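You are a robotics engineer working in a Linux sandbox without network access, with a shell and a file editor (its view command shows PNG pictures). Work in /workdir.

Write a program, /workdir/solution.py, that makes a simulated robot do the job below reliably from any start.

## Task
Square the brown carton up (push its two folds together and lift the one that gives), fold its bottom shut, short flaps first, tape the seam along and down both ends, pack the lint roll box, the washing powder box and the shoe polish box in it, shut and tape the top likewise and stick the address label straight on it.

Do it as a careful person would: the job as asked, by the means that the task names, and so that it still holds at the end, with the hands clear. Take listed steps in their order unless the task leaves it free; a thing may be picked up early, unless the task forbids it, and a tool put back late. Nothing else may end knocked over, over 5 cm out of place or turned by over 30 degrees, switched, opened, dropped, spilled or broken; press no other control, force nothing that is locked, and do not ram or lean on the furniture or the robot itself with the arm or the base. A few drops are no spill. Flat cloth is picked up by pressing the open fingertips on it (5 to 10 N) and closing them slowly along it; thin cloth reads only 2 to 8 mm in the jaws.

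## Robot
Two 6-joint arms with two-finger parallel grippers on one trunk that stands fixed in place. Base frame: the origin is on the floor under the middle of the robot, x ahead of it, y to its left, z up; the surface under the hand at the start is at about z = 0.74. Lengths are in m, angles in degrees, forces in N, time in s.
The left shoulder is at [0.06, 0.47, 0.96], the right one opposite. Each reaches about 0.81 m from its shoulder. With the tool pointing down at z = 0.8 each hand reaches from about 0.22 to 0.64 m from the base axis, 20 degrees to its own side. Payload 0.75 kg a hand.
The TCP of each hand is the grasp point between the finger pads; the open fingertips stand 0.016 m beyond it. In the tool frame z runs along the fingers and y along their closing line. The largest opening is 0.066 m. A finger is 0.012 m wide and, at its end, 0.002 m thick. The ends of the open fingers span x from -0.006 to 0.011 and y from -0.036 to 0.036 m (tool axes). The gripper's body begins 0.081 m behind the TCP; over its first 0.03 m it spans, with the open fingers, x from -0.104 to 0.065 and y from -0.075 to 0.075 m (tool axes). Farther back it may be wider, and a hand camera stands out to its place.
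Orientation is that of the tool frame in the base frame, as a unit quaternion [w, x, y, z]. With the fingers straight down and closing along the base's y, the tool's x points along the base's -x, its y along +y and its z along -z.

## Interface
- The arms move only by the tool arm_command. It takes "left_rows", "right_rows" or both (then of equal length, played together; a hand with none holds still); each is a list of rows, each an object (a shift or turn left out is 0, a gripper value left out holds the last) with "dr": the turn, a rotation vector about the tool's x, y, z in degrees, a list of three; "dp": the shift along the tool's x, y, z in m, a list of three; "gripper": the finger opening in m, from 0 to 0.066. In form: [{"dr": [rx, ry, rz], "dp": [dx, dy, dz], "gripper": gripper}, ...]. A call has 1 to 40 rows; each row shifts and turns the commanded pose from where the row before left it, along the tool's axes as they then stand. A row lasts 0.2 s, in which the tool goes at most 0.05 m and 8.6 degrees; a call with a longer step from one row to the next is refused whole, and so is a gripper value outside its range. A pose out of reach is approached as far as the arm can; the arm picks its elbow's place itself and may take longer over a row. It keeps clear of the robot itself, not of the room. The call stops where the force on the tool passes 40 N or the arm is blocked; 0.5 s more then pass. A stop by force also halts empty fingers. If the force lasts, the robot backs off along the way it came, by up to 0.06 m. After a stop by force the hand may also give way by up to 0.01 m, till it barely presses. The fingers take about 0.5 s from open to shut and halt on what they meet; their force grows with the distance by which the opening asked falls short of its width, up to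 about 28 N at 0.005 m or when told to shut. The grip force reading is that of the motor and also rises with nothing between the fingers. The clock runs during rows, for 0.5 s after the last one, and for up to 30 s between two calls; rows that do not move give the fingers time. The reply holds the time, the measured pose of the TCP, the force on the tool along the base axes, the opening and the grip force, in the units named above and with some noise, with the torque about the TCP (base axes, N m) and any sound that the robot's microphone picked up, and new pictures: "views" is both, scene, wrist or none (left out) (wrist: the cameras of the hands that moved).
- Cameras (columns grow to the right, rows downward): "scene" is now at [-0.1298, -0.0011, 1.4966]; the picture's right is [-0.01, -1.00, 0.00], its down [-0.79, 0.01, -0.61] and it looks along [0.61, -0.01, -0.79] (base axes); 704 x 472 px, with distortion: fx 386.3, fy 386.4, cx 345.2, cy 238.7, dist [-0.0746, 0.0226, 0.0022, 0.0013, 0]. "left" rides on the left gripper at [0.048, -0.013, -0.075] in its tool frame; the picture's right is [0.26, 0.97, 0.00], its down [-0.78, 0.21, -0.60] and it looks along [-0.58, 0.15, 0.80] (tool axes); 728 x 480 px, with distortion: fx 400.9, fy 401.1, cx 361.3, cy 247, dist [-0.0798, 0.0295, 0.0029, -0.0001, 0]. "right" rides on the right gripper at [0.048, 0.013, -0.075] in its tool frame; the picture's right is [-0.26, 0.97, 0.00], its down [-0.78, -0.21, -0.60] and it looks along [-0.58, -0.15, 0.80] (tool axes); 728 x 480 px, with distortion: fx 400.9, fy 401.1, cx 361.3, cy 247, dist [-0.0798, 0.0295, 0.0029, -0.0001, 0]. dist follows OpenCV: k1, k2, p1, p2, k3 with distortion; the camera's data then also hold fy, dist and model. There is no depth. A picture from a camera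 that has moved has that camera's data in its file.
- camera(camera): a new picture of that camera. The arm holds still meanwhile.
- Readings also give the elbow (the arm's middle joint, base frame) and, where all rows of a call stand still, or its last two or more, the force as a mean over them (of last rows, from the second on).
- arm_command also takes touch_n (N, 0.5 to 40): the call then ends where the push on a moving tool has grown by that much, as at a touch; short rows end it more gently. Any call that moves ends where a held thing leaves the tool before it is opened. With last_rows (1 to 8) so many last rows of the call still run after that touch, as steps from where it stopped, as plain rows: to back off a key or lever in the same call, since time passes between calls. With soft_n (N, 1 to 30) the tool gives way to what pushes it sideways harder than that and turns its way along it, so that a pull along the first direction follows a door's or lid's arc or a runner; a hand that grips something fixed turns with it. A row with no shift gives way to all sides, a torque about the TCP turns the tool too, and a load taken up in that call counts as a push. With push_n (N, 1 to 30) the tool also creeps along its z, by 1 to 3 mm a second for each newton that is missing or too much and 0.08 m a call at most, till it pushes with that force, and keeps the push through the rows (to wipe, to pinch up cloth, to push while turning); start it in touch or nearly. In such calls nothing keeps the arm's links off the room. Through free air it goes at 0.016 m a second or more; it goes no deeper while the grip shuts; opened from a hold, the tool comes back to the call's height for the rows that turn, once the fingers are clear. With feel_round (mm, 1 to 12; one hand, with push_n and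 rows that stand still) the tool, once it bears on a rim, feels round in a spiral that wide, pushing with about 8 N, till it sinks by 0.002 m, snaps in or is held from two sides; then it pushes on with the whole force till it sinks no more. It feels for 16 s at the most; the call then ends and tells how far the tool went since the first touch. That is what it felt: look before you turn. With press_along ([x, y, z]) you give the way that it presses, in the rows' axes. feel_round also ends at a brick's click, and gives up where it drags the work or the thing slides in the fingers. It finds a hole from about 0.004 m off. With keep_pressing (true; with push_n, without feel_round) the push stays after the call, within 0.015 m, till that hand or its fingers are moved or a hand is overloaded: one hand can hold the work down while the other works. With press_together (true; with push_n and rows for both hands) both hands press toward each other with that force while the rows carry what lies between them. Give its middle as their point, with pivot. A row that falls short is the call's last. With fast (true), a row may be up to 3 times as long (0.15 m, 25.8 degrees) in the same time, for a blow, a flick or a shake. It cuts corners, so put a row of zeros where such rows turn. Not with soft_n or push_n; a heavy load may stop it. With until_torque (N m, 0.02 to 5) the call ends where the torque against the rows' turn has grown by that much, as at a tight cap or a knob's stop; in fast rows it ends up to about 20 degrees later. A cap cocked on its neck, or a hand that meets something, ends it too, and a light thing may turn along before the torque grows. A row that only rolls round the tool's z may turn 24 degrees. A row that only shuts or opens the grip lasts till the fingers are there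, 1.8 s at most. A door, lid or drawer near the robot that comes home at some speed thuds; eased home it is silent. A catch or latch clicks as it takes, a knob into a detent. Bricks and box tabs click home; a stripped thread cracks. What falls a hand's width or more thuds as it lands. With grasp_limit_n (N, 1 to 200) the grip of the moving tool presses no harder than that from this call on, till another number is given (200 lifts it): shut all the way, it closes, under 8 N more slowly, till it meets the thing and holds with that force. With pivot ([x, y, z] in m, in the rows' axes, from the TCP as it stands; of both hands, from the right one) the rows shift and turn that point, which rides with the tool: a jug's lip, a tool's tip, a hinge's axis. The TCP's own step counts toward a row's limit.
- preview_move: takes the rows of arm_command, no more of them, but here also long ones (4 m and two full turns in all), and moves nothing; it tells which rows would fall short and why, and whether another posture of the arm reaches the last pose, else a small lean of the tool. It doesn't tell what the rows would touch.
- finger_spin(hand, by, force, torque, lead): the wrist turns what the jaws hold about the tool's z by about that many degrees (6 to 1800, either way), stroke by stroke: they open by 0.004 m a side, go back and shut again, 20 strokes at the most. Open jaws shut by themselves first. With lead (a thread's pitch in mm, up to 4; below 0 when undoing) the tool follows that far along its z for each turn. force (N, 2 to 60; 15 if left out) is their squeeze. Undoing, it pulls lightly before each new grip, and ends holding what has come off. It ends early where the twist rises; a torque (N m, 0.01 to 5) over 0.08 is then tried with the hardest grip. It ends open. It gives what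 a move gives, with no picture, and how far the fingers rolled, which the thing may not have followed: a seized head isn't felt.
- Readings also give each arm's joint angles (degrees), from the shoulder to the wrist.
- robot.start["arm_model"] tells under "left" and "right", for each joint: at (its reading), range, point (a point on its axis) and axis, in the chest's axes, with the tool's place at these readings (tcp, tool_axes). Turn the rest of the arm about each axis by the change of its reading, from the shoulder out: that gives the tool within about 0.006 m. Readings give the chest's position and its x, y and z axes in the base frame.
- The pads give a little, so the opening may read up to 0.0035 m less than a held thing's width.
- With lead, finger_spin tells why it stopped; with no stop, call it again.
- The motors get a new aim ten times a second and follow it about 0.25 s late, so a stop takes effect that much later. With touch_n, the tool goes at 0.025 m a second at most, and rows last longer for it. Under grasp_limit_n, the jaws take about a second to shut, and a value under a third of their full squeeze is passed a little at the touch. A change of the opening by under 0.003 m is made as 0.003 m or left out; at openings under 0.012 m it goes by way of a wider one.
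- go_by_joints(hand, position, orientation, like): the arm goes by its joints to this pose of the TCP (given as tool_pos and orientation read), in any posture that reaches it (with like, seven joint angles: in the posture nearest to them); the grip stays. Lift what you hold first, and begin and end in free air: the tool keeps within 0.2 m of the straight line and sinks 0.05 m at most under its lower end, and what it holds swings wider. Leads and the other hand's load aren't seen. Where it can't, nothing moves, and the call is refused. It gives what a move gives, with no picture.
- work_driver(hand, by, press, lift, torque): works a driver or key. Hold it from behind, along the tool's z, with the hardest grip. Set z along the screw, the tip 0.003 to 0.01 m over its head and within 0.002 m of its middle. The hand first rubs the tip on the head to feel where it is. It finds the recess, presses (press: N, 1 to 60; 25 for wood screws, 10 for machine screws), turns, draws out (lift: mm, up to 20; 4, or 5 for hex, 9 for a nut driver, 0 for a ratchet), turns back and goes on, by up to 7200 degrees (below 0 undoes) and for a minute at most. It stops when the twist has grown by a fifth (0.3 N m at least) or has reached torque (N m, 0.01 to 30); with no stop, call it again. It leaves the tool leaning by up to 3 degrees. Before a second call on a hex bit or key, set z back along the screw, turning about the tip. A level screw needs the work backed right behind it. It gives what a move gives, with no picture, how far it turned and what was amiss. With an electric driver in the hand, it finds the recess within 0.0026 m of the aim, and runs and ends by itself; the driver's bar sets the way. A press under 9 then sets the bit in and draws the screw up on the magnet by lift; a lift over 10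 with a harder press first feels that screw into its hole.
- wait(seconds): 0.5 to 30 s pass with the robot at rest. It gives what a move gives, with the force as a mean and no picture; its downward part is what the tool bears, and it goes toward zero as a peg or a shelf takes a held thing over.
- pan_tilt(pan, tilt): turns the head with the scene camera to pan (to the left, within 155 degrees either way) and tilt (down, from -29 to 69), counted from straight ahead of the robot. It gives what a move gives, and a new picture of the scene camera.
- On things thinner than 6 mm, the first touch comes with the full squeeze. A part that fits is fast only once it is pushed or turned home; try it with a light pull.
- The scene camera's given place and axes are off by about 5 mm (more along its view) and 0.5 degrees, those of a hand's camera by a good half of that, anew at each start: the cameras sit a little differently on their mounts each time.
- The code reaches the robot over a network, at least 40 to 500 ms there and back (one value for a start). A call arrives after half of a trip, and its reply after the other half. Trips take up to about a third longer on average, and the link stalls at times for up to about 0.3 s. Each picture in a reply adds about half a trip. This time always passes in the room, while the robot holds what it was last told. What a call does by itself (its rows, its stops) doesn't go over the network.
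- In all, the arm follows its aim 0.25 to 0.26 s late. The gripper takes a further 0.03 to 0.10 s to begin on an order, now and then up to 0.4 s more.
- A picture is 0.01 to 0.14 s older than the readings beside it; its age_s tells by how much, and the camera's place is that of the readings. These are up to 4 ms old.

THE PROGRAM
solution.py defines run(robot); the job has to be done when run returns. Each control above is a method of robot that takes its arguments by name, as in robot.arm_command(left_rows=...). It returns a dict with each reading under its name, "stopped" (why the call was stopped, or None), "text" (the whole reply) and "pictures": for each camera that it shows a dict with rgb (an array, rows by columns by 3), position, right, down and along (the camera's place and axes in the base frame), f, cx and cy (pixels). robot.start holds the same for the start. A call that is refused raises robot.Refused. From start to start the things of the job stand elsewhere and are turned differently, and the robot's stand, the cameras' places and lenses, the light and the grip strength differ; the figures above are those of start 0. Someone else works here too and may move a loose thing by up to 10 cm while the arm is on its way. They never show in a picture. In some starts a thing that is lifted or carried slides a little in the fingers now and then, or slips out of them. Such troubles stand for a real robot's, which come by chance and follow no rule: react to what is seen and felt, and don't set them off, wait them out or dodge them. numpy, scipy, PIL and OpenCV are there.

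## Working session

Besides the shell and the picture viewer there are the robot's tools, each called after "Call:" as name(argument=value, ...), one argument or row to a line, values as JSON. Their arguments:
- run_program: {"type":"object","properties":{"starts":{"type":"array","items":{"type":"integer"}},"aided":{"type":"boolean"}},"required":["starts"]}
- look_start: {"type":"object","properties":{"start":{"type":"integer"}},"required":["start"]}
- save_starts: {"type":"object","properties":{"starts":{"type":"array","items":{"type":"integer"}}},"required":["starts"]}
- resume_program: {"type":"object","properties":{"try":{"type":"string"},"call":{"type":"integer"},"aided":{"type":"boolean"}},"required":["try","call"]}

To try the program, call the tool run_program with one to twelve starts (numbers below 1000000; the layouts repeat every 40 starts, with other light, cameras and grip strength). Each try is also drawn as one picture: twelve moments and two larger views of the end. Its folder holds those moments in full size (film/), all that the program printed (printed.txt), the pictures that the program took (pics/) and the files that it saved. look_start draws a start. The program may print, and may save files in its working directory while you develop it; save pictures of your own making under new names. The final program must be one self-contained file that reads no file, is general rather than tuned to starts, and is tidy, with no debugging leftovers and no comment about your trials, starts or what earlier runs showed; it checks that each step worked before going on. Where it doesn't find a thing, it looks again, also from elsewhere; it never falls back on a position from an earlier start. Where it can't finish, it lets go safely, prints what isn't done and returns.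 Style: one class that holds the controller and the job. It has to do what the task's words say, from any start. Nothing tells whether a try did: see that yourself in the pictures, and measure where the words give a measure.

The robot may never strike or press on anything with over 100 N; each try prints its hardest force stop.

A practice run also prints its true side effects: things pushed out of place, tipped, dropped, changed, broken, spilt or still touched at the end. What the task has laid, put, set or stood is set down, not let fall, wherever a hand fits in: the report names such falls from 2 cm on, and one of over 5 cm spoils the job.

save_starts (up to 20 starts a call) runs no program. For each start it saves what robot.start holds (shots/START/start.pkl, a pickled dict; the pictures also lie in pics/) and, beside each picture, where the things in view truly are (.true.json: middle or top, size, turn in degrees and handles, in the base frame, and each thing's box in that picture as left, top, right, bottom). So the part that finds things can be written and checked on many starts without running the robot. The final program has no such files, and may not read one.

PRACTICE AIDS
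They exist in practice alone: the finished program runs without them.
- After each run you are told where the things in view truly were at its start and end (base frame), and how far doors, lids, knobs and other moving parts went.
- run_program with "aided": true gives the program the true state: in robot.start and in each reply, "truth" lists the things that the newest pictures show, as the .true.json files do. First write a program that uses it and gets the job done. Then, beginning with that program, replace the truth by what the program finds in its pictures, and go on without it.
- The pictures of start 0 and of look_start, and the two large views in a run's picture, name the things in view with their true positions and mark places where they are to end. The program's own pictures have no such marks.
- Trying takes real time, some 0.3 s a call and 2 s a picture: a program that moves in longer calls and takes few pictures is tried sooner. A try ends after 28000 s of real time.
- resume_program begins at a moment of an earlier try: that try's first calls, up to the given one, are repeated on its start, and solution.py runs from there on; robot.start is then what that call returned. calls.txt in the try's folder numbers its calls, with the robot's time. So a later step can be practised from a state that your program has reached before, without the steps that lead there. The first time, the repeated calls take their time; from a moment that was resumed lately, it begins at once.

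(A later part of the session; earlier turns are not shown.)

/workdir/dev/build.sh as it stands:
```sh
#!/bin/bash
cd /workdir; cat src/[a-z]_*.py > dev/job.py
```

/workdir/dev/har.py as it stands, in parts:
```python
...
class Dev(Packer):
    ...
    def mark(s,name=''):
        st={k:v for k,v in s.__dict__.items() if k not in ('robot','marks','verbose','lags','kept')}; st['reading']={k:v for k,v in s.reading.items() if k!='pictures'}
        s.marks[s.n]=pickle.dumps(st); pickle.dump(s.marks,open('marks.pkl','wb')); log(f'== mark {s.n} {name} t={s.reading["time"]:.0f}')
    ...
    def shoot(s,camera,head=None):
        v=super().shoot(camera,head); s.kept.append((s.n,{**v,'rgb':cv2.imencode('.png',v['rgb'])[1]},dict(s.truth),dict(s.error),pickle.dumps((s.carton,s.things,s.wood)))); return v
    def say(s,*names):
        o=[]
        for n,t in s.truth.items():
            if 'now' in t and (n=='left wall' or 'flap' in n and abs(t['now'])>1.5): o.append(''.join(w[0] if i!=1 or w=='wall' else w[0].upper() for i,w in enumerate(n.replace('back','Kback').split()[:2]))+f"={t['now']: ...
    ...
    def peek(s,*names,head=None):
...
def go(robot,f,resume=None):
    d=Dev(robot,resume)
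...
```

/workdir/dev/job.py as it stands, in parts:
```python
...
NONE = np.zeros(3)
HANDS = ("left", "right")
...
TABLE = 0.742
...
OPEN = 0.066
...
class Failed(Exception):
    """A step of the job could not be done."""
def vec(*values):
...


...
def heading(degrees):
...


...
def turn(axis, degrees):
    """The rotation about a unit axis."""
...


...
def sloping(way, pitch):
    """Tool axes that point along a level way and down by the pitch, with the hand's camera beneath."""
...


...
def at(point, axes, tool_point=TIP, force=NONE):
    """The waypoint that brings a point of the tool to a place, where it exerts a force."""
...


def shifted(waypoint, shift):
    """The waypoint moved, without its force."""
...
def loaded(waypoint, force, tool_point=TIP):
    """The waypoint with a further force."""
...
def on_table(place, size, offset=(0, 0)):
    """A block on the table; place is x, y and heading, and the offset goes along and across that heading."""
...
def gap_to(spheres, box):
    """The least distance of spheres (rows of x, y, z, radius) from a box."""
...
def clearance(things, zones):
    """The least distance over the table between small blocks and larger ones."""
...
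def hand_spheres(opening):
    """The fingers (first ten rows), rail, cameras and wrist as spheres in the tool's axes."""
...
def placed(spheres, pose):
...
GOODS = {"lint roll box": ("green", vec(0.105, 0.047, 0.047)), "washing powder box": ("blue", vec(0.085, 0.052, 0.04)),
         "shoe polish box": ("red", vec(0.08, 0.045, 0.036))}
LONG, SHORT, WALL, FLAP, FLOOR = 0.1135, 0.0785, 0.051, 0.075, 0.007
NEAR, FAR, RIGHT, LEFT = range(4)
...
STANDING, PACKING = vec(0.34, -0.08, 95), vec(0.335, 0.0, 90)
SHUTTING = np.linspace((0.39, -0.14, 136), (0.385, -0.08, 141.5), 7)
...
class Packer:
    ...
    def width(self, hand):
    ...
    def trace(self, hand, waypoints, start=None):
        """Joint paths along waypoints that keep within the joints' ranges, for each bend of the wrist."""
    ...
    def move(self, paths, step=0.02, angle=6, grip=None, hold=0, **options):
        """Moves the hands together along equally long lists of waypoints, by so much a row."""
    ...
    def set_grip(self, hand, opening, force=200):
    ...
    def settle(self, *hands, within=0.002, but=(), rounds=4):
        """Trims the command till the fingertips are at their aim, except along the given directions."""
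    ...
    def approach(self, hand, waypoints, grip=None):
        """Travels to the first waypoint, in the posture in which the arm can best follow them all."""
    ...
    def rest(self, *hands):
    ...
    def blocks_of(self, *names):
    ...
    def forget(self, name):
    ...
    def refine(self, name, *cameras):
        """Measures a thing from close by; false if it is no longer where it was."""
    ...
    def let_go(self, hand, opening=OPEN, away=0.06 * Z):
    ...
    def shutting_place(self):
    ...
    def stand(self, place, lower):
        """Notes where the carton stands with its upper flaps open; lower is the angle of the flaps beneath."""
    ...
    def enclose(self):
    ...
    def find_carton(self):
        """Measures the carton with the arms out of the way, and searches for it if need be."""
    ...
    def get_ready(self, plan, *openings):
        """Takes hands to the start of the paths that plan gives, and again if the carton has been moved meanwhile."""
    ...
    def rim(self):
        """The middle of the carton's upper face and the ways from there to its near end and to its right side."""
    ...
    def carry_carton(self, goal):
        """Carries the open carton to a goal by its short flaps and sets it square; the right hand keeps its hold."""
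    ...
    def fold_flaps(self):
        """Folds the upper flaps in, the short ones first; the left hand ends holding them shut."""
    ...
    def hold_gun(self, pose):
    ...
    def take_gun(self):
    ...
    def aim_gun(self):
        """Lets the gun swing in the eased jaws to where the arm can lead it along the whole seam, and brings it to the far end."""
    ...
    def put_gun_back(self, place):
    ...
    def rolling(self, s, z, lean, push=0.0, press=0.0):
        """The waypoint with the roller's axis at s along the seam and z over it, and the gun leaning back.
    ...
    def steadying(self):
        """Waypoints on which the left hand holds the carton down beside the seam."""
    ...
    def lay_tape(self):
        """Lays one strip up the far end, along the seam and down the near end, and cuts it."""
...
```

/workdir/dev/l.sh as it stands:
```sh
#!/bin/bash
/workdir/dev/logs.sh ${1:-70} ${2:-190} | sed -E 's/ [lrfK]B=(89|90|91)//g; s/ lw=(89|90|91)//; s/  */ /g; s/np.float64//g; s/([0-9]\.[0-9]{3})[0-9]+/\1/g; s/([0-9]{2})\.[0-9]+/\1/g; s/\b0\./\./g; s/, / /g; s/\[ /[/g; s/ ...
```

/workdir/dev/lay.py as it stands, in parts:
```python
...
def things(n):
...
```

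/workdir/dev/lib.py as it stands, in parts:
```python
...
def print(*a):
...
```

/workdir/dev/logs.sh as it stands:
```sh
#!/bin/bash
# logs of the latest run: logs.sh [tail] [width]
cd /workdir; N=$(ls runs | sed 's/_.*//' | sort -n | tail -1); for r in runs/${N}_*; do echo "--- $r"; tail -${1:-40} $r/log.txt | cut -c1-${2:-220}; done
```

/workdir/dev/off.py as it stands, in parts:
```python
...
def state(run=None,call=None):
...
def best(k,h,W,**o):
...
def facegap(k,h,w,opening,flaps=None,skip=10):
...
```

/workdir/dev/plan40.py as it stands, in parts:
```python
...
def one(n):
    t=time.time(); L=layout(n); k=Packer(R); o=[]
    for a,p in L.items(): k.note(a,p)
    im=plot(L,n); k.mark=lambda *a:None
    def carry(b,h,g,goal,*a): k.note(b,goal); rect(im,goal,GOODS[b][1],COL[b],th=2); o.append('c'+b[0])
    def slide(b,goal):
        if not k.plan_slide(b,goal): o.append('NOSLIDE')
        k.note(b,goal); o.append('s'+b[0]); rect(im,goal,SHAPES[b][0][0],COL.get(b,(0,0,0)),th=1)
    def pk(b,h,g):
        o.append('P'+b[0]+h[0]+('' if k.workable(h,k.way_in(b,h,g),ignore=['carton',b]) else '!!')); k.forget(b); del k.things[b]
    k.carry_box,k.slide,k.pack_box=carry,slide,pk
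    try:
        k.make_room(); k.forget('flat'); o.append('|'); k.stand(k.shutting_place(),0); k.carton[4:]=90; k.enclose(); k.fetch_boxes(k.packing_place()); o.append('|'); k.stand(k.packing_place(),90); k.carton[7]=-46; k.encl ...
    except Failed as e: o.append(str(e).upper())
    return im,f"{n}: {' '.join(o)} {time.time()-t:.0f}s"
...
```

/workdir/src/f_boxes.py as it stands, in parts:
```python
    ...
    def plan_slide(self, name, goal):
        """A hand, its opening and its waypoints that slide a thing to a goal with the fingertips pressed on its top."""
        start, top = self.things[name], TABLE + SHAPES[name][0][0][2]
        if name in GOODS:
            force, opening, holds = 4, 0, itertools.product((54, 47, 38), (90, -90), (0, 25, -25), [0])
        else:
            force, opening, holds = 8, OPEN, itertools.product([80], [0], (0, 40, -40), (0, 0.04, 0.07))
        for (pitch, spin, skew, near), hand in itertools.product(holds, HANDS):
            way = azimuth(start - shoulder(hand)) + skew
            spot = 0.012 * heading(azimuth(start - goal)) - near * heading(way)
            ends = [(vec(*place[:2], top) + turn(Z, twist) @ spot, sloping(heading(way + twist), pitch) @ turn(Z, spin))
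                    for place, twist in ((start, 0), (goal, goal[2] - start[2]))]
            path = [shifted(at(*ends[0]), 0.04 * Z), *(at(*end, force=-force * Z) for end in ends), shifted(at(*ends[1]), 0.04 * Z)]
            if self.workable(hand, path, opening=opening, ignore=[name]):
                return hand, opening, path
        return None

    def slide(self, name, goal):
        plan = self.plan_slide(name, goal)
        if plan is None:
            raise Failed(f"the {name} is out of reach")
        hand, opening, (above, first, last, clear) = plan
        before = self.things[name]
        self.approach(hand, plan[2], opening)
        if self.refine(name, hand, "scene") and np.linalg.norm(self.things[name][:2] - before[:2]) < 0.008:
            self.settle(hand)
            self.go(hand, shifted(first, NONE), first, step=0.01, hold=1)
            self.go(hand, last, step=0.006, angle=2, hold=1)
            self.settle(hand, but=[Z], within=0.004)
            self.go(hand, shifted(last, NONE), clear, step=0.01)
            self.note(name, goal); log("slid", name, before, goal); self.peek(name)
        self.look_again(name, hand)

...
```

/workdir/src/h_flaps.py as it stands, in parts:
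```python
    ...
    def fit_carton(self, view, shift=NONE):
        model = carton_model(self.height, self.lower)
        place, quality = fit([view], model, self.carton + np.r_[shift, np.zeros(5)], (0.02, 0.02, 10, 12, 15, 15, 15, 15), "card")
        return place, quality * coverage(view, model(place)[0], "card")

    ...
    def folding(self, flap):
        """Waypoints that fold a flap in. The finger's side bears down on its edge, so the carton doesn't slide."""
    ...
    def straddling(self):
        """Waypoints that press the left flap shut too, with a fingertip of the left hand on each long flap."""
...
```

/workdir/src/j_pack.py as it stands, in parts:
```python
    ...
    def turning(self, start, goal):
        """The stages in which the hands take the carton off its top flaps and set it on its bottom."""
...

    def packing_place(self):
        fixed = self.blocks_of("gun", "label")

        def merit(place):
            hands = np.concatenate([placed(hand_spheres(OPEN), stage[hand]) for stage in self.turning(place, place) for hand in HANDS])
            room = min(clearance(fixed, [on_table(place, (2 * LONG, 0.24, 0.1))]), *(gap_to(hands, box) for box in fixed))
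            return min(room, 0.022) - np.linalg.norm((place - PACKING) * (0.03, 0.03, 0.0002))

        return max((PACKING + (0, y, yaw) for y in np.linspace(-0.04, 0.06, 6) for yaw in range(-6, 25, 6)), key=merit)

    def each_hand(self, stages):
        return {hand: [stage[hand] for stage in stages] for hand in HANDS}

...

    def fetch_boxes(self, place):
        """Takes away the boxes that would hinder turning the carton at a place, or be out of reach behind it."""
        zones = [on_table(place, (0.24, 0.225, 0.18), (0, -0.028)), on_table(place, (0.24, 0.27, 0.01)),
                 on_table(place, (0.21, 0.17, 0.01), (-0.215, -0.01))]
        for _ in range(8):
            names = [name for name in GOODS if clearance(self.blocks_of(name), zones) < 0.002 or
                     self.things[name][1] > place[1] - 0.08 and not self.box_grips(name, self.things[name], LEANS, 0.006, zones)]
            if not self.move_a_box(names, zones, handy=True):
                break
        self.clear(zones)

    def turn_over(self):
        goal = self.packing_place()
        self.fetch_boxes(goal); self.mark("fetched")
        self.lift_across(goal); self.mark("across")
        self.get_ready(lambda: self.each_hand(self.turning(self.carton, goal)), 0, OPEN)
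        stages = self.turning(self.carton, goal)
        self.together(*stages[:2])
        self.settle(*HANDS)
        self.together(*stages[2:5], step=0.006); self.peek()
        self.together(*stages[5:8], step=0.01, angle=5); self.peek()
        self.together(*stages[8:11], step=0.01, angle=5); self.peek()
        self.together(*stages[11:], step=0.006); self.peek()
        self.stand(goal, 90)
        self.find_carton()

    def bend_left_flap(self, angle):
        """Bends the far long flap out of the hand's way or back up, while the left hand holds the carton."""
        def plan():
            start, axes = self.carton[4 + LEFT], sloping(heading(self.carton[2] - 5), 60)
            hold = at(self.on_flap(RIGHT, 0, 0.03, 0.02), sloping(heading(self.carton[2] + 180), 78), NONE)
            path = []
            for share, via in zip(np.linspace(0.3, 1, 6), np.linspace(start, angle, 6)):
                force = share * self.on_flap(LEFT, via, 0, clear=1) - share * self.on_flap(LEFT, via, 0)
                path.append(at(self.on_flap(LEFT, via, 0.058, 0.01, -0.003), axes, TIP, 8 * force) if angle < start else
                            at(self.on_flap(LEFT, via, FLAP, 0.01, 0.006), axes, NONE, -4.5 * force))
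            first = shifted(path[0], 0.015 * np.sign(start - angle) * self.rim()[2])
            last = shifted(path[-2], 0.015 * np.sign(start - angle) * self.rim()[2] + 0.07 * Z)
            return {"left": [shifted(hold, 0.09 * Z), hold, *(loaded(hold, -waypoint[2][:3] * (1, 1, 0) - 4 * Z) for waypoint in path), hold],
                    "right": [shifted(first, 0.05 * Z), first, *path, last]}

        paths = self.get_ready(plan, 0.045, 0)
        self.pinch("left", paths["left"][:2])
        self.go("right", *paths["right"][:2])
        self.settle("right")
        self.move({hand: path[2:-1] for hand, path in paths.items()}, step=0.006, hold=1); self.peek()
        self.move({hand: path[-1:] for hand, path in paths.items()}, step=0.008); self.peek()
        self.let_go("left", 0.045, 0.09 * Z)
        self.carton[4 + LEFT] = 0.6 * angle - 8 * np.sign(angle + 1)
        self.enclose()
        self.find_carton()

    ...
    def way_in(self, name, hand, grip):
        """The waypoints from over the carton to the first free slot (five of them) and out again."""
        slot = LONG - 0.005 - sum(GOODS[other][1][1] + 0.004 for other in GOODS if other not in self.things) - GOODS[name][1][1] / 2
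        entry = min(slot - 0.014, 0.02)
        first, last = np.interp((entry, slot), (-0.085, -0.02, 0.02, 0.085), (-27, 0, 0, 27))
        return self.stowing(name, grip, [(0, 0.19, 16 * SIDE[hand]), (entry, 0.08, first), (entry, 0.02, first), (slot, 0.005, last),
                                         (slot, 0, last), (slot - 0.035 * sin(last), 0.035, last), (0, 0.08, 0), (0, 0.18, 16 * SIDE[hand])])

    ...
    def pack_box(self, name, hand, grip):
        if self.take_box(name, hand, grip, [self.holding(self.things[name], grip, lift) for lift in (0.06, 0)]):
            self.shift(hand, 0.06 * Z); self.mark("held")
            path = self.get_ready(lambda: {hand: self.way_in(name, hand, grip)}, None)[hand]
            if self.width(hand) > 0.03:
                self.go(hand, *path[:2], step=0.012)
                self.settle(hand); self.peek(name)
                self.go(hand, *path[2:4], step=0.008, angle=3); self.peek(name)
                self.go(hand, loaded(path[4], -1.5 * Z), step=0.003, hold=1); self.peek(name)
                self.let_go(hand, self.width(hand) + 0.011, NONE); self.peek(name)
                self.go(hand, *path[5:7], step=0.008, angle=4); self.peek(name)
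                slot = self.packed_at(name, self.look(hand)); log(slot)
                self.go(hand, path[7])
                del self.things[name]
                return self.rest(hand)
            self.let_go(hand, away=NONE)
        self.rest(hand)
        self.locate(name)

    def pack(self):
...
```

View /workdir/tmp/m.png

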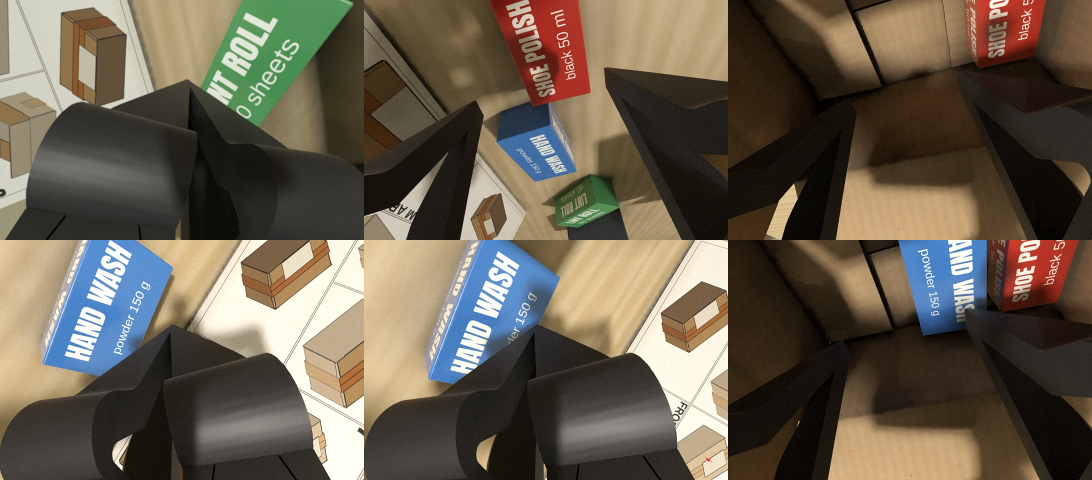

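```bash
cd /workdir && python - <<'EOF'
p='/workdir/src/f_boxes.py'; s=open(p).read()
s=s.replace('''        self.approach(hand, plan[2], opening)
        if self.refine(name, hand, "scene") and np.linalg.norm(self.things[name][:2] - before[:2]) < 0.008:
            self.settle(hand)
            self.go(hand, shifted(first, NONE), first, step=0.01, hold=1)
''','''        self.approach(hand, plan[2], OPEN)
        if self.refine(name, hand if name in GOODS else "scene") and np.linalg.norm((self.things[name] - before)[:2]) < 0.015:
            off = (self.things[name] - before) * (1, 1, 0)
            self.go(hand, shifted(above, off), grip=opening, hold=2)
            self.settle(hand)
            self.go(hand, shifted(first, off), (first[0] + off, *first[1:]), step=0.01, hold=1)
''').replace('''            self.go(hand, shifted(last, NONE), clear, step=0.01)
''','''            self.go(hand, shifted(last, NONE), clear, step=0.01)
            self.set_grip(hand, OPEN)
''').replace("shifted(at(*ends[0]), 0.04 * Z)","shifted(at(*ends[0]), 0.045 * Z)").replace("shifted(at(*ends[1]), 0.04 * Z)","shifted(at(*ends[1]), 0.045 * Z)")
open(p,'w').write(s)
p='/workdir/src/j_pack.py'; s=open(p).read()
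s=s.replace("slot = LONG - 0.005 - sum(GOODS[other][1][1] + 0.004","slot = LONG - 0.004 - sum(GOODS[other][1][1] + 0.009").replace("entry = min(slot - 0.014, 0.02)","entry = min(slot - 0.019, 0.02)")
s=s.replace("(slot, 0, last), (slot - 0.035","(slot, -0.003, last), (slot - 0.035")
s+='''
    def close_ranks(self, name):
        """Pushes the box that went in last against the others."""
        def plan():
            middle, along, right = self.rim()
            point = vec(*(middle - right * 0.014)[:2], TABLE + GOODS[name][1][2] - 0.008)
            return {hand: [at(point + along * s + z * Z, turn(-right, tilt) @ sloping(-right, 80)) for s, z, tilt in (
                (-0.06, 0.17, -20), (-0.082, 0.09, -27), (-0.086, 0, -28), (-0.04, 0, -10), (-0.055, 0.01, -18), (-0.06, 0.17, -20))]}

        hand = "left"
        path = self.get_ready(plan, 0)[hand]
        self.go(hand, *path[:2])
        self.settle(hand)
        self.go(hand, *path[2:3], step=0.008, angle=3); self.peek(name)
        self.go(hand, *path[3:4], step=0.008, angle=3, hold=1); self.peek(*GOODS)
        self.go(hand, *path[4:], step=0.012); self.shoot(hand); self.say(*GOODS)
'''
open(p,'w').write(s)
EOF
dev/build.sh; cat > solution.py <<'EOF'
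import sys; sys.path.insert(0,'/workdir/dev')
from har import *
def f(d):
    d.carton[7]=-46; d.enclose(); n='lint roll box'
    for i in range(2): d.slide(n,d.things[n]+(0,0,-30))
    d.mark('tw')
    d.pack(); d.close_ranks(n); d.mark('packed')
def run(robot): go(robot,f,('122_start0',525))
EOF
cat > tmp/p6.py <<'EOF'
import sys; sys.path.insert(0,'/workdir/dev')
from off import *
k=state('122_start0',525)
def gr(plan,*a):
    P=plan()['left']; k.carton[7]=-46; print(best(k,'left',P,ignore=['carton']),[facegap(k,'left',w,0) for w in P],[facegap(k,'left',w,0,skip=0) for w in P]); sys.exit()
k.get_ready=gr; k.close_ranks('lint roll box')
EOF
python tmp/p6.py
```

```text
(1.0, 38) [106, 27, 6, 11, 10, 106] [59, 26, 6, 11, 10, 59]
```

Call:
resume_program(
  try="122_start0",
  call=525,
  aided=true,
)

```text
start 0: the program ran to its end; ended at 936 s after 36 calls; force stops 0; side effects: none; picture: runs/123_start0/film.png
truly, at the start (base frame, m): brown carton middle [0.405, 0.005, 0.742], turned -90.0 degrees; lint roll box middle [0.595, 0.079, 0.763], turned 138.0 degrees; brown carton inside top [0.36, 0.005, 0.818], turned -90.0 degrees; washing powder box middle [0.629, -0.098, 0.76], turned 10.0 degrees; shoe polish box middle [0.6, -0.205, 0.758], turned -177.0 degrees; address label middle [0.55, 0.22, 0.815], turned -90.0 degrees; brown carton back bottom flap middle [0.316, -0.145, 0.751], turned to 0.0 degrees (shut 90.0, open 0.0); brown carton back wall middle [0.405, -0.145, 0.751], turned to 178.0 degrees (shut 90.0, open 0.0); brown carton left bottom flap middle [0.32, 0.04, 0.748], turned to 0.0 degrees (shut 90.0, open 0.0); brown carton front bottom flap middle [0.316, 0.005, 0.742], turned to 0.0 degrees (shut 90.0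, open 0.0); brown carton back top flap middle [0.494, -0.145, 0.751], turned to 0.0 degrees (shut 90.0, open 0.0); brown carton left wall middle [0.405, 0.04, 0.748], turned to 2.0 degrees (shut 90.0, open 0.0); brown carton left top flap middle [0.49, 0.04, 0.748], turned to 0.0 degrees (shut 90.0, open 0.0); brown carton front top flap middle [0.494, 0.005, 0.742], turned to 0.0 degrees (shut 90.0, open 0.0); label feeder middle [0.576, 0.22, 0.777], turned -90.0 degrees; red tape gun middle [0.444, -0.403, 0.769], turned 5.0 degrees
truly, at the end (base frame, m): brown carton middle [0.421, 0.011, 0.792], turned -89.0 degrees; lint roll box middle [0.596, 0.078, 0.763], turned 137.0 degrees; washing powder box middle [0.365, 0.031, 0.766], turned -89.0 degrees; shoe polish box middle [0.36, 0.092, 0.765], turned 89.0 degrees; address label middle [0.55, 0.22, 0.815], turned -90.0 degrees; red tape gun middle [0.439, -0.412, 0.769], turned 2.0 degrees; twin castor middle [0.555, 0.482, 0.784], turned -90.0 degrees; twin castor middle [0.555, 0.558, 0.784], turned -90.0 degrees; twin castor middle [0.635, 0.482, 0.784], turned -90.0 degrees; twin castor middle [0.635, 0.558, 0.784], turned -90.0 degrees; castor block middle [0.595, 0.53, 0.753], turned -90.0 degrees
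truly, parts that move: brown carton back bottom flap turns from 90 (shut) to 0 (open) degrees: 0 at the start, 0 to 0 on the way, 0 at the end; brown carton back wall turns from 90 (shut) to 0 (open) degrees: 178 at the start, 90.4 to 178 on the way, 90.4 at the end; brown carton left bottom flap turns from 90 (shut) to 0 (open) degrees: 0 at the start, 0 to 89.9 on the way, 89.9 at the end; brown carton front bottom flap turns from 90 (shut) to 0 (open) degrees: 0 at the start, 0 to 90.2 on the way, 90.1 at the end; brown carton back top flap turns from 90 (shut) to 0 (open) degrees: 0 at the start, 0 to 0.1 on the way, 0.1 at the end; brown carton left wall turns from 90 (shut) to 0 (open) degrees: 2 at the start, 2 to 89.6 on the way, 89.6 at the end; brown carton left top flap turns from 90 (shut) to 0 (open) degrees: 0 at the start, 0 to 0 on the way, 0 at the end; brown carton front top flap turns from 90 (shut) to 0 (open) degrees: 0 at the start, -46.3 to 0 on the way, -46.2 at the end
```

```bash
cd /workdir && dev/l.sh
```

```text
--- runs/123_start0
refine lint roll box [.591 .081 48 ] [-.004 -.004 .888] .611
slid lint roll box [.596 .086 47] [.596 .086 17]
#536 T box:[.596 .078 .763] y138 t0 carton:[.421 .011 .792] y-89 t90 fT=-46 rB=94
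refine lint roll box [.583 .088 11] [-.013 .002 -5.387] .166
refine lint roll box [.592 .081 47] [-.003 .002 -.9 ] .801
slid lint roll box [.595 .079 48] [.595 .079 18]
#554 T box:[.596 .078 .763] y137 t0 carton:[.421 .011 .792] y-89 t90 fT=-46 rB=94
refine lint roll box [.6 .073 30] [.005 -.006 11] .091
== mark 561 tw t=936
 ~^^^
 File "solution.py" line 7 in f
 d.pack(); d.close_ranks(n); d.mark('packed')
 ~~~~~~^^
 File "/workdir/dev/job.py" line 1835 in pack
 raise Failed("the boxes can't be packed")
job.Failed: the boxes can't be packed
```

```bash
cd /workdir && python - <<'EOF'
p='/workdir/src/j_pack.py'; s=open(p).read()
a=s.index("    def packing_place"); b=s.index("    def each_hand")
s=s[:a]+'''    def turning_place(self):
        fixed = self.blocks_of("gun", "label")

        def merit(place):
            hands = np.concatenate([placed(hand_spheres(OPEN), stage[hand]) for stage in self.turning(place, place) for hand in HANDS])
            room = min(clearance(fixed, [on_table(place, (2 * LONG, 0.24, 0.1))]), *(gap_to(hands, box) for box in fixed))
            return min(room, 0.022) - np.linalg.norm((place - PACKING) * (0.06, 0.06, 0.0003))

        for place in sorted((PACKING + (0, y, yaw) for y in np.linspace(-0.09, 0.06, 11) for yaw in range(-12, 19, 6)), key=merit)[::-1]:
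            if all(self.trace(hand, path) for hand, path in self.each_hand(self.turning(place, place)).items()):
                return place
        raise Failed("there is no room to turn the carton over")

    def packing_place(self):
        def merit(place):
            room = clearance(self.blocks_of("gun", "label"), [on_table(place, (2 * LONG, 2 * SHORT, 0.1))])
            return min(room, 0.015) - np.linalg.norm((place - PACKING) * (0.06, 0.06, 0.0003))

        return max((PACKING + (x, y, yaw) for x in (0, -0.015) for y in (0, -0.01, -0.02) for yaw in (0, 8)), key=merit)

'''+s[b:]
s=s.replace('''    def fetch_boxes(self, place):
        """Takes away the boxes that would hinder turning the carton at a place, or be out of reach behind it."""
        zones = [on_table(place, (0.24, 0.225, 0.18), (0, -0.028)), on_table(place, (0.24, 0.27, 0.01)),''','''    def fetch_boxes(self, place):
        """Takes away the boxes that would hinder turning the carton at a place, or be out of reach while it is packed."""
        zones = [on_table(self.packing_place(), (0.24, 0.225, 0.18), (0, -0.028)), on_table(place, (0.24, 0.27, 0.01)),''')
s=s.replace("self.things[name][1] > place[1] - 0.08","self.things[name][1] > -0.08")
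s=s.replace('''        goal = self.packing_place()
        self.fetch''','''        goal = self.turning_place()
        self.fetch''')
s=s.replace('''        self.stand(goal, 90)
        self.find_carton()
''','''        self.stand(goal, 90)
        self.find_carton()
        if np.any(np.abs(self.carton[:3] - self.packing_place()) > (0.012, 0.01, 5)):
            self.carry_carton(self.packing_place())
            self.let_go("right", 0.05)
''')
s=s.replace("def bend_left_flap(self, angle):","def bend_left_flap(self, start, angle):").replace("start, axes = self.carton[4 + LEFT], sloping(","axes = sloping(")
s=s.replace('''step=0.006, hold=1); self.peek()
        self.move({hand: path[-1:]''','''step=0.006, hold=1); self.peek()
        if angle > start:
            self.settle("right", within=0.003, rounds=2); self.peek()
        self.move({hand: path[-1:]''')
s=s.replace("self.carton[4 + LEFT] = 0.6 * angle - 8 * np.sign(angle + 1)","self.carton[4 + LEFT] = -46 if angle < start else -8")
open(p,'w').write(s)
p='/workdir/dev/plan40.py'; s=open(p).read()
s=s.replace("k.fetch_boxes(k.packing_place())","k.fetch_boxes(k.turning_place())")
open(p,'w').write(s)
EOF
dev/build.sh; cat > solution.py <<'EOF'
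import sys; sys.path.insert(0,'/workdir/dev')
from har import *
def f(d):
    d.find_carton(); d.turn_over(); d.bend_left_flap(0,-80); d.mark('splayed')
    d.pack(); d.close_ranks('washing powder box'); d.mark('packed'); d.bend_left_flap(-50,7); d.mark('restored'); d.carry_carton(d.shutting_place()); d.mark('carried')
def run(robot): go(robot,f,('111_start0',331))
EOF
cat src/i_tape.py
```

```text
    # Taping

    def gun_path(self, place, slip=0.0):
        """Waypoints that take the lying gun by its handle and raise it about its nose, so that it swings down in the jaws."""
        nose = vec(*place[:2], TABLE + 0.029) + turn(Z, place[2]) @ (GRIP + 0.215 * X)

        def raised(angle, side, yaw, slew):
            axes = turn(Z, place[2] + slew * angle / 56)
            return at(nose + axes @ vec(-cos(angle), 0, sin(angle)) * (0.215 - slip), axes @ turn(Z, yaw)
                      @ turn(X, side * (1 - angle / 56)) @ turn(Y, 15 - 0.35 * angle) @ DOWN @ turn(Z, 180), NONE)

        arcs = [[raised(angle, *(way * vec(*choice))) for angle in (0, 14, 28, 42, 56)]
                for choice in ((0, 0, 0), (0, 0, 12), (3, 2, 14), (6, 3, 16)) for way in (1, -1)]
        back = -0.04 * heading(place[2])
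        return self.easiest("right", [[shifted(arc[0], 0.08 * Z), *arc, shifted(arc[-1], 0.12 * Z + back)] for arc in arcs], 0.3)

    def hold_gun(self, pose):
        self.gun = vec(*pose)
        origin, axes = gun_in_hand(self.gun)
        self.held["right"], self.payload["right"] = placed(GUN_SPHERES, (origin, axes)), (4.0, origin + axes @ vec(0.02, -0.01, 0))

    def dangling(self, pitch):
        """The waypoint at which the gun hangs beside the carton, in line with the seam."""
        return at(vec(0.45, -0.45, 1.1), sloping(heading(self.carton[2] - 90), pitch), NONE)

    def measure_gun(self):
        """Finds how the gun sits in the jaws; false if it isn't there."""
        place, axes, _ = self.pose("right")

        def model(p):
            origin, turned = gun_in_hand(p)
            return gun_shape(place + axes @ origin, axes @ turned)

        views = [self.look(head=(-15, 45)), self.look("left")]
        views[1]["arms"][0] = self.spheres("left", self.joints("left"), OPEN + 0.02)
        pose, quality = max((fit(views, model, (self.gun[0] + swing, 0, 0, self.gun[3], 0), (5, 3, 3, 0.008, 0.003), "gun")
                             for swing in (0, -8, 8)), key=lambda found: found[1])
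        log("gun", pose, quality); self.gun_truth()
        if quality > 0.2:
            self.hold_gun(pose)
        return quality > 0.2

    def take_gun(self):
        self.approach("right", self.gun_path(self.things["gun"]), 0.055)
        assert self.refine("gun", "right", "scene")
        path = self.gun_path(self.things["gun"])
        self.go("right", shifted(path[1], 0.04 * Z))
        self.settle("right")
        self.pinch("right", path[1:2])
        self.forget("gun")
        self.hold_gun((15, 0, 0, 0, 0))
        self.go("right", *path[2:], step=0.015)
        self.approach("right", [self.dangling(90), self.dangling(-12)])

    def aim_gun(self):
        """Lets the gun swing in the eased jaws to where the arm can lead it along the whole seam, and brings it to the far end."""
        pitch = 54
        for _ in range(3):
            self.go("right", self.dangling(55))
            self.set_grip("right", 0, 16)
            for tilt in (-12, pitch, 40):
                self.go("right", self.dangling(tilt), angle=3, hold=2)
            self.set_grip("right", 0)
            self.hold_gun((53, 0, 0, -0.014, 0))
            self.go("right", shifted(self.rolling(-0.16, 0.035, 0), -0.03 * self.rim()[2]), hold=2)
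            assert self.measure_gun()
            if abs(self.gun[0] - 53) < 7:
                return
            pitch += np.clip(self.gun[0] - 53, -12, 12)
        raise Failed("the gun doesn't swing into line")

    def put_gun_back(self, place):
        path = self.gun_path(place, self.gun[3])[::-1]
        self.go("right", self.dangling(40), self.dangling(90))
        self.hold_gun((22, *self.gun[1:]))
        self.approach("right", path); self.peek(head=(-25, 45)); self.gun_truth()
        self.go("right", *path[1:-1], step=0.012, hold=1); self.peek('red tape gun')
        self.let_go("right", 0.055, 0.09 * Z)
        self.note("gun", place)

    def rolling(self, s, z, lean, push=0.0, press=0.0):
        """The waypoint with the roller's axis at s along the seam and z over it, and the gun leaning back.

        A push along the seam turns the gun a little in the jaws."""
        middle, along, right = self.rim()
        origin, axes = gun_in_hand(self.gun + vec(0, np.clip(np.interp(lean, (0, 20), (2, 0)) - 1.5 * push, -8, 8), 0, 0, 0))
        return at(middle + s * along + z * Z, frame(heading(self.carton[2] + 90), x=along * sin(lean) - Z * cos(lean)) @ axes.T,
                  origin + axes @ ROLLER, push * along - press * Z)

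    def roll(self, *stages):
        """Runs the roller through stages; true if tape was heard to come off the roll."""
        self.heard.clear()
        self.go("right", *(self.rolling(*stage) for stage in stages), step=0.008, angle=3, hold=1)
        self.shoot("scene"); log(stages[-1]); self.gun_truth()
        return "rip" in "".join(self.heard)

    def roller_lead(self):
        """How far the roller has run ahead of its aim, as it does when it loses what it bears on."""
        origin, axes = gun_in_hand(self.gun)
        roller = origin + axes @ ROLLER
        lead = self.point("right", roller) - self.aim["right"][0] - self.aim["right"][1] @ roller
        log("lead", lead @ self.rim()[1], lead[2])
        return lead

    def steadying(self):
        """Waypoints on which the left hand holds the carton down beside the seam."""
        middle, along, right = self.rim()
        hold = at(middle + 0.04 * along - 0.055 * right, sloping(heading(self.carton[2] + 124), 42), vec(0.011, 0, 0.016), -19 * Z)
        return [shifted(hold, 0.04 * Z), shifted(hold, NONE), hold]

    def lay_tape(self):
        """Lays one strip up the far end, along the seam and down the near end, and cuts it."""
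        end, top, tail = LONG + ROLLER_RADIUS, ROLLER_RADIUS - 0.001, -0.052
        assert self.carton_stayed(0.03)
        self.roll((-0.16, 0.03, 15))
        self.measure_gun()
        self.roll((-0.16, tail, 18))
        self.settle("right")
        for push in (4.8, 6.3, 7.8):
            if self.roll((-end - 0.005, tail, 18), (-end, tail, 18, push), (-end, -0.016, 18, push)):
                break
        else:
            raise Failed("the tape doesn't take on the far end")
        self.roll((-end, -0.008, 18, push - 1))
        for z in (0.006, 0.014, 0.022, 0.03):
            self.roll((-end, z, 18, 3.2))
            if self.roller_lead() @ self.rim()[1] > 0.015:
                break
        for s in (-0.088, -0.08, -0.072):
            self.roll((s - 0.006, z + 0.01, 18), (s, top, 18, 0.5, 1), (s, top, 18, 0.5, 8))
            if self.roller_lead() @ self.rim()[1] > -0.015:
                break
            self.roll((-end, z + 0.01, 18))
        self.roll((-0.035, top, 18, 0.5, 8.5)); self.roller_lead(); self.mark("half")
        self.measure_gun()
        self.lift_off("left", 0.04)
        path = self.steadying()
        self.approach("left", path, 0)
        self.go("left", *path[1:], step=0.008)
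        self.roll((0, top, 4, 0.5, 8.5), (0.04, top, -13, 0.5, 8), (0.08, top, -33, 0.5, 7), (0.105, top, -45, 0.5, 6.5)); self.mark("edge")
        for s in end + np.arange(-1, 4) * 0.008:
            self.roll((s, top, -46, 0, 6))
            if self.roller_lead()[2] < -0.013:
                break
        self.roll((s + 0.014, -0.008, -50), (s + 0.014, -0.024, -56))
        self.roll((end, -0.018, -56, -4.8)); self.roller_lead()
        self.roll((end, tail - 0.004, -56, -4.8)); self.roller_lead()
        self.roll((end + 0.05, tail, -32))
        self.go("right", *(self.rolling(*stage) for stage in ((end + 0.05, 0.04, -32), (0, 0.07, 0), (-0.17, 0.04, 5))))
        self.lift_off("left")
```

Call:
resume_program(
  try="111_start0",
  call=331,
  aided=true,
)

```text
start 0: the program ran to its end; ended at 964 s after 236 calls; force stops 0; side effects: none; picture: runs/124_start0/film.png
truly, at the start (base frame, m): brown carton middle [0.405, 0.005, 0.742], turned -90.0 degrees; lint roll box middle [0.595, 0.079, 0.763], turned 138.0 degrees; brown carton inside top [0.36, 0.005, 0.818], turned -90.0 degrees; washing powder box middle [0.629, -0.098, 0.76], turned 10.0 degrees; shoe polish box middle [0.6, -0.205, 0.758], turned -177.0 degrees; address label middle [0.55, 0.22, 0.815], turned -90.0 degrees; brown carton back bottom flap middle [0.316, -0.145, 0.751], turned to 0.0 degrees (shut 90.0, open 0.0); brown carton back wall middle [0.405, -0.145, 0.751], turned to 178.0 degrees (shut 90.0, open 0.0); brown carton left bottom flap middle [0.32, 0.04, 0.748], turned to 0.0 degrees (shut 90.0, open 0.0); brown carton front bottom flap middle [0.316, 0.005, 0.742], turned to 0.0 degrees (shut 90.0, open 0.0); brown carton back top flap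 middle [0.494, -0.145, 0.751], turned to 0.0 degrees (shut 90.0, open 0.0); brown carton left wall middle [0.405, 0.04, 0.748], turned to 2.0 degrees (shut 90.0, open 0.0); brown carton left top flap middle [0.49, 0.04, 0.748], turned to 0.0 degrees (shut 90.0, open 0.0); brown carton front top flap middle [0.494, 0.005, 0.742], turned to 0.0 degrees (shut 90.0, open 0.0); label feeder middle [0.576, 0.22, 0.777], turned -90.0 degrees; red tape gun middle [0.444, -0.403, 0.769], turned 5.0 degrees
truly, at the end (base frame, m): brown carton middle [0.421, 0.024, 0.792], turned -88.0 degrees; lint roll box middle [0.358, 0.107, 0.771], turned 91.0 degrees; brown carton inside top [0.345, 0.021, 0.748], turned -88.0 degrees; washing powder box middle [0.365, 0.009, 0.766], turned -92.0 degrees; shoe polish box middle [0.364, 0.059, 0.765], turned 88.0 degrees; address label middle [0.55, 0.22, 0.815], turned -90.0 degrees; brown carton back top flap middle [0.268, 0.017, 0.881], turned to 0.0 degrees (shut 90.0, open 0.0); brown carton left top flap middle [0.34, 0.133, 0.877], turned to 0.0 degrees (shut 90.0, open 0.0); brown carton right top flap middle [0.349, -0.092, 0.877], turned to -1.5 degrees (shut 90.0, open 0.0); brown carton back wall middle [0.268, 0.017, 0.792], turned to 90.4 degrees (shut 90.0, open 0.0); brown carton front top flap middle [0.448, 0.025, 0.87], turned to -45.5 degrees (shut 90.0, open 0.0); brown carton left wall middle [0.34, 0.133, 0.792], turned to 89.6 degrees (shut 90.0, open 0.0); brown carton back bottom flap middle [0.306, 0.019, 0.742], turned to 90.1 degrees (shut 90.0, open 0.0); brown carton right wall middle [0.349, -0.091, 0.792], turned to 89.6 degrees (shut 90.0, open 0.0); brown carton left bottom flap middle [0.342,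 0.094, 0.746], turned to 89.8 degrees (shut 90.0, open 0.0); brown carton right bottom flap middle [0.347, -0.053, 0.746], turned to 89.8 degrees (shut 90.0, open 0.0)
truly, parts that move: brown carton back bottom flap turns from 90 (shut) to 0 (open) degrees: 0 at the start, 0 to 90.3 on the way, 90.1 at the end; brown carton back wall turns from 90 (shut) to 0 (open) degrees: 178 at the start, 90.4 to 178 on the way, 90.4 at the end; brown carton left bottom flap turns from 90 (shut) to 0 (open) degrees: 0 at the start, 0 to 90 on the way, 89.8 at the end; brown carton front bottom flap turns from 90 (shut) to 0 (open) degrees: 0 at the start, 0 to 90.3 on the way, 90.1 at the end; brown carton back top flap turns from 90 (shut) to 0 (open) degrees: 0 at the start, 0 to 1.1 on the way, 0 at the end; brown carton left wall turns from 90 (shut) to 0 (open) degrees: 2 at the start, 2 to 89.6 on the way, 89.6 at the end; brown carton left top flap turns from 90 (shut) to 0 (open) degrees: 0 at the start, 0 to 0 on the way, 0 at the end; brown carton front top flap turns from 90 (shut) to 0 (open) degrees: 0 at the start, -89.8 to 2 on the way, -45.5 at the end
```

```bash
cd /workdir && dev/l.sh 150 | grep -v '^stayed\|^refine' | sed 's/ rB=9.//; s/ t90//; s/carton:/C/; s/ .792\]/]/' | awk '{k=$0; sub(/^#[0-9]+ /,"",k); if(k!=p)print; p=k}' | tail -62
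```

```text
#379 T C[.261 -.003 .882] y-89 t91
#381 T C[.262 -.001 .866] y-90
== mark 381 across t=658
#391 T C[.262 -.001 .866] y-90
#394 T C[.261 -.003 .89] y-90
#396 T C[.282 -.002 .825] y-89 t30
#398 T C[.417 .001 .814] y-88
#400 T C[.417 .001] y-89
carton [.339 -. 91 -.232 1.969 1.119 2.947 .969] .148 .148
#407 T C[.417 .001] y-89
pinch .002
#420 T C[.419 .001] y-89 fT=-90
#422 T C[.419 .001] y-89 fT=-46
carton [.34 -. 91 -.628 2.33 .968 2.925 -34] .162 .162
#429 T C[.419 .001] y-89 fT=-46
== mark 429 splayed t=749
== mark 437 held t=763
#442 T C[.419 .001] y-89 fT=-46
#446 T box:[.358 .017 .853] y92 t0 C[.419 .001] y-89 fT=-46
#448 T box:[.356 .074 .784] y92 t27 C[.419 .001] y-89 fT=-46
#450 T box:[.356 .074 .779] y91 t28 C[.419 .001] y-89 fT=-46
#453 T box:[.356 .072 .772] y92 t3 C[.419 .001] y-89 fT=-46
#455 T box:[.356 .073 .771] y92 t0 C[.419 .001] y-89 fT=-46
packed [.353 .074 1.957] .378
.074
== mark 459 pack t=796
== mark 475 held t=817
#480 T C[.419 .001] y-89 fT=-46
#482 T box:[.364 .008 .851] y91 t1 C[.419 .001] y-89 fT=-46
#484 T box:[.363 .027 .779] y91 t4 C[.419 .001] y-89 fT=-46
#486 T box:[.362 .026 .768] y91 t4 C[.419 .002] y-89 fT=-46
#489 T box:[.361 .028 .764] y91 t6 C[.418 .007] y-89 fT=-46
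packed [.354 .029 .611] .498
.029
== mark 495 pack t=847
slid washing powder box [.632 -.097 96] [.535 -.123 96]
#512 T box:[.537 -.124 .76] y10 t0 C[.418 .007] y-89 fT=-46
== mark 515 pack t=877
== mark 525 held t=894
#530 T C[.418 .007] y-89 fT=-46
#532 T box:[.364 -.037 .856] y-88 t11 C[.418 .007] y-89 fT=-46
#534 T box:[.366 -.023 .779] y-89 t3 C[.421 .013] y-88 fT=-46
#536 T box:[.367 -.022 .778] y-89 t2 C[.422 .015] y-88 fT=-46
#539 T box:[.367 -.021 .767] y-88 t0 C[.422 .02] y-87 fT=-46 rT=-3
#541 T box:[.367 -.021 .767] y-88 t0 C[.422 .019] y-87 fT=-46
packed [.362 -.018 1.431] .391
-.024
== mark 545 pack t=923
#549 T C[.422 .019] y-87 fT=-46
carton [.344 .016 92 .234 3.128 -.621 34 -27] .149 .149
#552 T C[.422 .019] y-87 fT=-46
#559 T box:[.367 -.021 .767] y-88 t0 C[.422 .019] y-87 fT=-46
#561 T box:[.358 .107 .771] y91 t0 box:[.364 .059 .765] y88 t0 box:[.365 .009 .766] y-92 t4 C[.421 .024] y-88 fT=-46
== mark 563 packed t=956
 paths = self.get_ready(plan .045 0)
 File "/workdir/dev/job.py" line 1379 in get_ready
 self.approach(hand path opening)
 ~~~~~~~~~~~~~^^^^^^^^^^^^^^^^^^^^^
 File "/workdir/dev/job.py" line 905 in approach
 raise Failed(f"the {hand} arm can't reach its work")
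job.Failed: the right arm can't reach its work
```

```bash
cd /workdir && python - <<'EOF'
p='/workdir/src/j_pack.py'; s=open(p).read()
s=s.replace("loaded(path[4], -1.5 * Z)","loaded(path[4], -3.5 * Z)").replace("[1][1] + 0.009 for","[1][1] + 0.011 for").replace("entry = min(slot - 0.019","entry = min(slot - 0.018").replace("self.width(hand) + 0.011","self.width(hand) + 0.009")
s=s.replace("sloping(heading(self.carton[2] - 5), 60)","sloping(heading(self.carton[2] - 5), 60 if angle < start else 42)").replace("via, FLAP, 0.01, 0.006)","via, FLAP, -0.01, 0.006)")
open(p,'w').write(s)
p='/workdir/src/h_flaps.py'; s=open(p).read()
s=s.replace('''(0.02, 0.02, 10, 12, 15, 15, 15, 15), "card")
        return place, quality''','''(0.02, 0.02, 10, 2 if self.lower else 12, 8, 8, 8, 8), "card")
        return np.r_[place[:4], self.carton[4:]], quality''')
open(p,'w').write(s)
EOF
dev/build.sh; cat > tmp/p7.py <<'EOF'
import sys; sys.path.insert(0,'/workdir/dev')
from off import *
from lay2 import layout
k=state('124_start0',563); k.carton[4:]=0,0,0,-46
def gr(plan,*a):
    print([best(k,h,P,ignore=['carton'],partner=False) for h,P in plan().items()]); raise Failed
k.get_ready=gr
try: k.bend_left_flap(-50,7)
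except Failed: pass
k.forget('gun'); k.forget('label')
for S in SHUTTING[[0,-1]]:
  k.stand(S,90); o=dict(ignore=['carton'],partner=False); k.held['right']=np.zeros((0,4))
  print('fold',[best(k,h,k.folding(f),**o) for h,f in (('left',NEAR),('right',FAR),('right',RIGHT),('left',LEFT))],best(k,'left',k.straddling(),**o),best(k,'left',k.steadying(),**o))
  k.hold_gun((53,0,0,-.014,0)); end=.126
  print([best(k,'right',[k.rolling(*s)],**o) for s in ((-.16,-.052,18),(-end,-.052,18),(-.08,.011,18),(0,.011,4),(.105,.011,-45),(.15,-.024,-56),(end,-.056,-56),(end+.05,-.052,-32))])
EOF
python tmp/p7.py
```

```text
[(1.0, 85), (1.0, 133)]
fold [(1.0, 56), (1.0, 103), (0.95, 71), (1.0, 114)] (1.0, 105) (1.0, 109)
[(1.0, 38), (1.0, 38), (1.0, 101), (1.0, 100), (1.0, 102), (1.0, 36), (1.0, 40), (1.0, 41)]
fold [(1.0, 50), (1.0, 103), (0.81, 80), (1.0, 114)] (1.0, 96) (1.0, 109)
[(1.0, 38), (1.0, 38), (1.0, 101), (1.0, 100), (1.0, 88), (1.0, 16), (1.0, 35), (1.0, 41)]
```

```bash
cd /workdir && cat > solution.py <<'EOF'
import sys; sys.path.insert(0,'/workdir/dev')
from har import *
def f(d):
    d.carton[4:]=0,0,0,-46; d.bend_left_flap(-50,7); d.mark('restored'); d.carry_carton(d.shutting_place()); d.mark('carried')
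    d.fold_flaps(); d.mark('shut'); home=d.things['gun']; d.take_gun(); d.aim_gun(); d.mark('ready'); d.lay_tape(); d.put_gun_back(home); d.rest(*HANDS); d.peek(); d.mark('taped')
def run(robot): go(robot,f,('124_start0',563))
EOF
cat > dev/l.sh <<'EOF'
#!/bin/bash
/workdir/dev/logs.sh 400 ${2:-190} | grep -v '^stayed\|^refine\|^(\|^lead' | sed -E 's/ [lrfK]B=(89|9[0-4])//g; s/ lw=(89|90|91)//; s/  */ /g; s/np.float64//g; s/([0-9]\.[0-9]{3})[0-9]+/\1/g; s/([0-9]{2})\.[0-9]+/\1/g; s/\b0\./\./g; s/, / /g; s/\[ /[/g; s/ t(None|\.0|90)//g; s/carton:/C/; s/ .792\]/]/; s/ grip \[[^]]*\]//; s/ r \[.*heard/ heard/; s/roller s,t,z//; s/ q\[[^]]*\]//' | awk '{k=$0; sub(/^#[0-9]+ /,"",k); if(k!=p)print; p=k}' | tail -${1:-70}
EOF
```

```text
(no output)
```

Call:
resume_program(
  try="124_start0",
  call=563,
  aided=true,
)

```text
start 0: the program ran to its end; ended at 1368 s after 242 calls; force stops 2, the hardest at 46 N; side effects: none; picture: runs/125_start0/film.png
truly, at the start (base frame, m): brown carton middle [0.405, 0.005, 0.742], turned -90.0 degrees; lint roll box middle [0.595, 0.079, 0.763], turned 138.0 degrees; brown carton inside top [0.36, 0.005, 0.818], turned -90.0 degrees; washing powder box middle [0.629, -0.098, 0.76], turned 10.0 degrees; shoe polish box middle [0.6, -0.205, 0.758], turned -177.0 degrees; address label middle [0.55, 0.22, 0.815], turned -90.0 degrees; brown carton back bottom flap middle [0.316, -0.145, 0.751], turned to 0.0 degrees (shut 90.0, open 0.0); brown carton back wall middle [0.405, -0.145, 0.751], turned to 178.0 degrees (shut 90.0, open 0.0); brown carton left bottom flap middle [0.32, 0.04, 0.748], turned to 0.0 degrees (shut 90.0, open 0.0); brown carton front bottom flap middle [0.316, 0.005, 0.742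], turned to 0.0 degrees (shut 90.0, open 0.0); brown carton back top flap middle [0.494, -0.145, 0.751], turned to 0.0 degrees (shut 90.0, open 0.0); brown carton left wall middle [0.405, 0.04, 0.748], turned to 2.0 degrees (shut 90.0, open 0.0); brown carton left top flap middle [0.49, 0.04, 0.748], turned to 0.0 degrees (shut 90.0, open 0.0); brown carton front top flap middle [0.494, 0.005, 0.742], turned to 0.0 degrees (shut 90.0, open 0.0); label feeder middle [0.576, 0.22, 0.777], turned -90.0 degrees; red tape gun middle [0.444, -0.403, 0.769], turned 5.0 degrees
truly, at the end (base frame, m): brown carton middle [0.363, -0.034, 0.792], turned -47.0 degrees; lint roll box middle [0.253, -0.018, 0.771], turned 133.0 degrees; washing powder box middle [0.329, -0.087, 0.766], turned -49.0 degrees; shoe polish box middle [0.292, -0.052, 0.765], turned 131.0 degrees; address label middle [0.55, 0.22, 0.815], turned -90.0 degrees; twin castor middle [0.555, 0.482, 0.784], turned -90.0 degrees; brown carton right top flap middle [0.392, -0.179, 0.874], turned to -22.6 degrees (shut 90.0, open 0.0); red tape gun middle [0.577, -0.447, 0.767], turned -34.0 degrees; twin castor middle [0.635, 0.482, 0.784], turned -90.0 degrees; castor block middle [0.595, 0.53, 0.753], turned -90.0 degrees
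truly, parts that move: brown carton back bottom flap turns from 90 (shut) to 0 (open) degrees: 0 at the start, 0 to 90.3 on the way, 90 at the end; brown carton back wall turns from 90 (shut) to 0 (open) degrees: 178 at the start, 90 to 178 on the way, 90.1 at the end; brown carton left bottom flap turns from 90 (shut) to 0 (open) degrees: 0 at the start, 0 to 90 on the way, 89.7 at the end; brown carton front bottom flap turns from 90 (shut) to 0 (open) degrees: 0 at the start, 0 to 90.3 on the way, 89.9 at the end; brown carton back top flap turns from 90 (shut) to 0 (open) degrees: 0 at the start, 0 to 101.7 on the way, 51.1 at the end; brown carton left wall turns from 90 (shut) to 0 (open) degrees: 2 at the start, 2 to 90 on the way, 89.9 at the end; brown carton left top flap turns from 90 (shut) to 0 (open) degrees: 0 at the start, -42.8 to 2.6 on the way, -19.3 at the end; brown carton front top flap turns from 90 (shut) to 0 (open) degrees: 0 at the start, -89.8 to 63.7 on the way, -27.6 at the end
```

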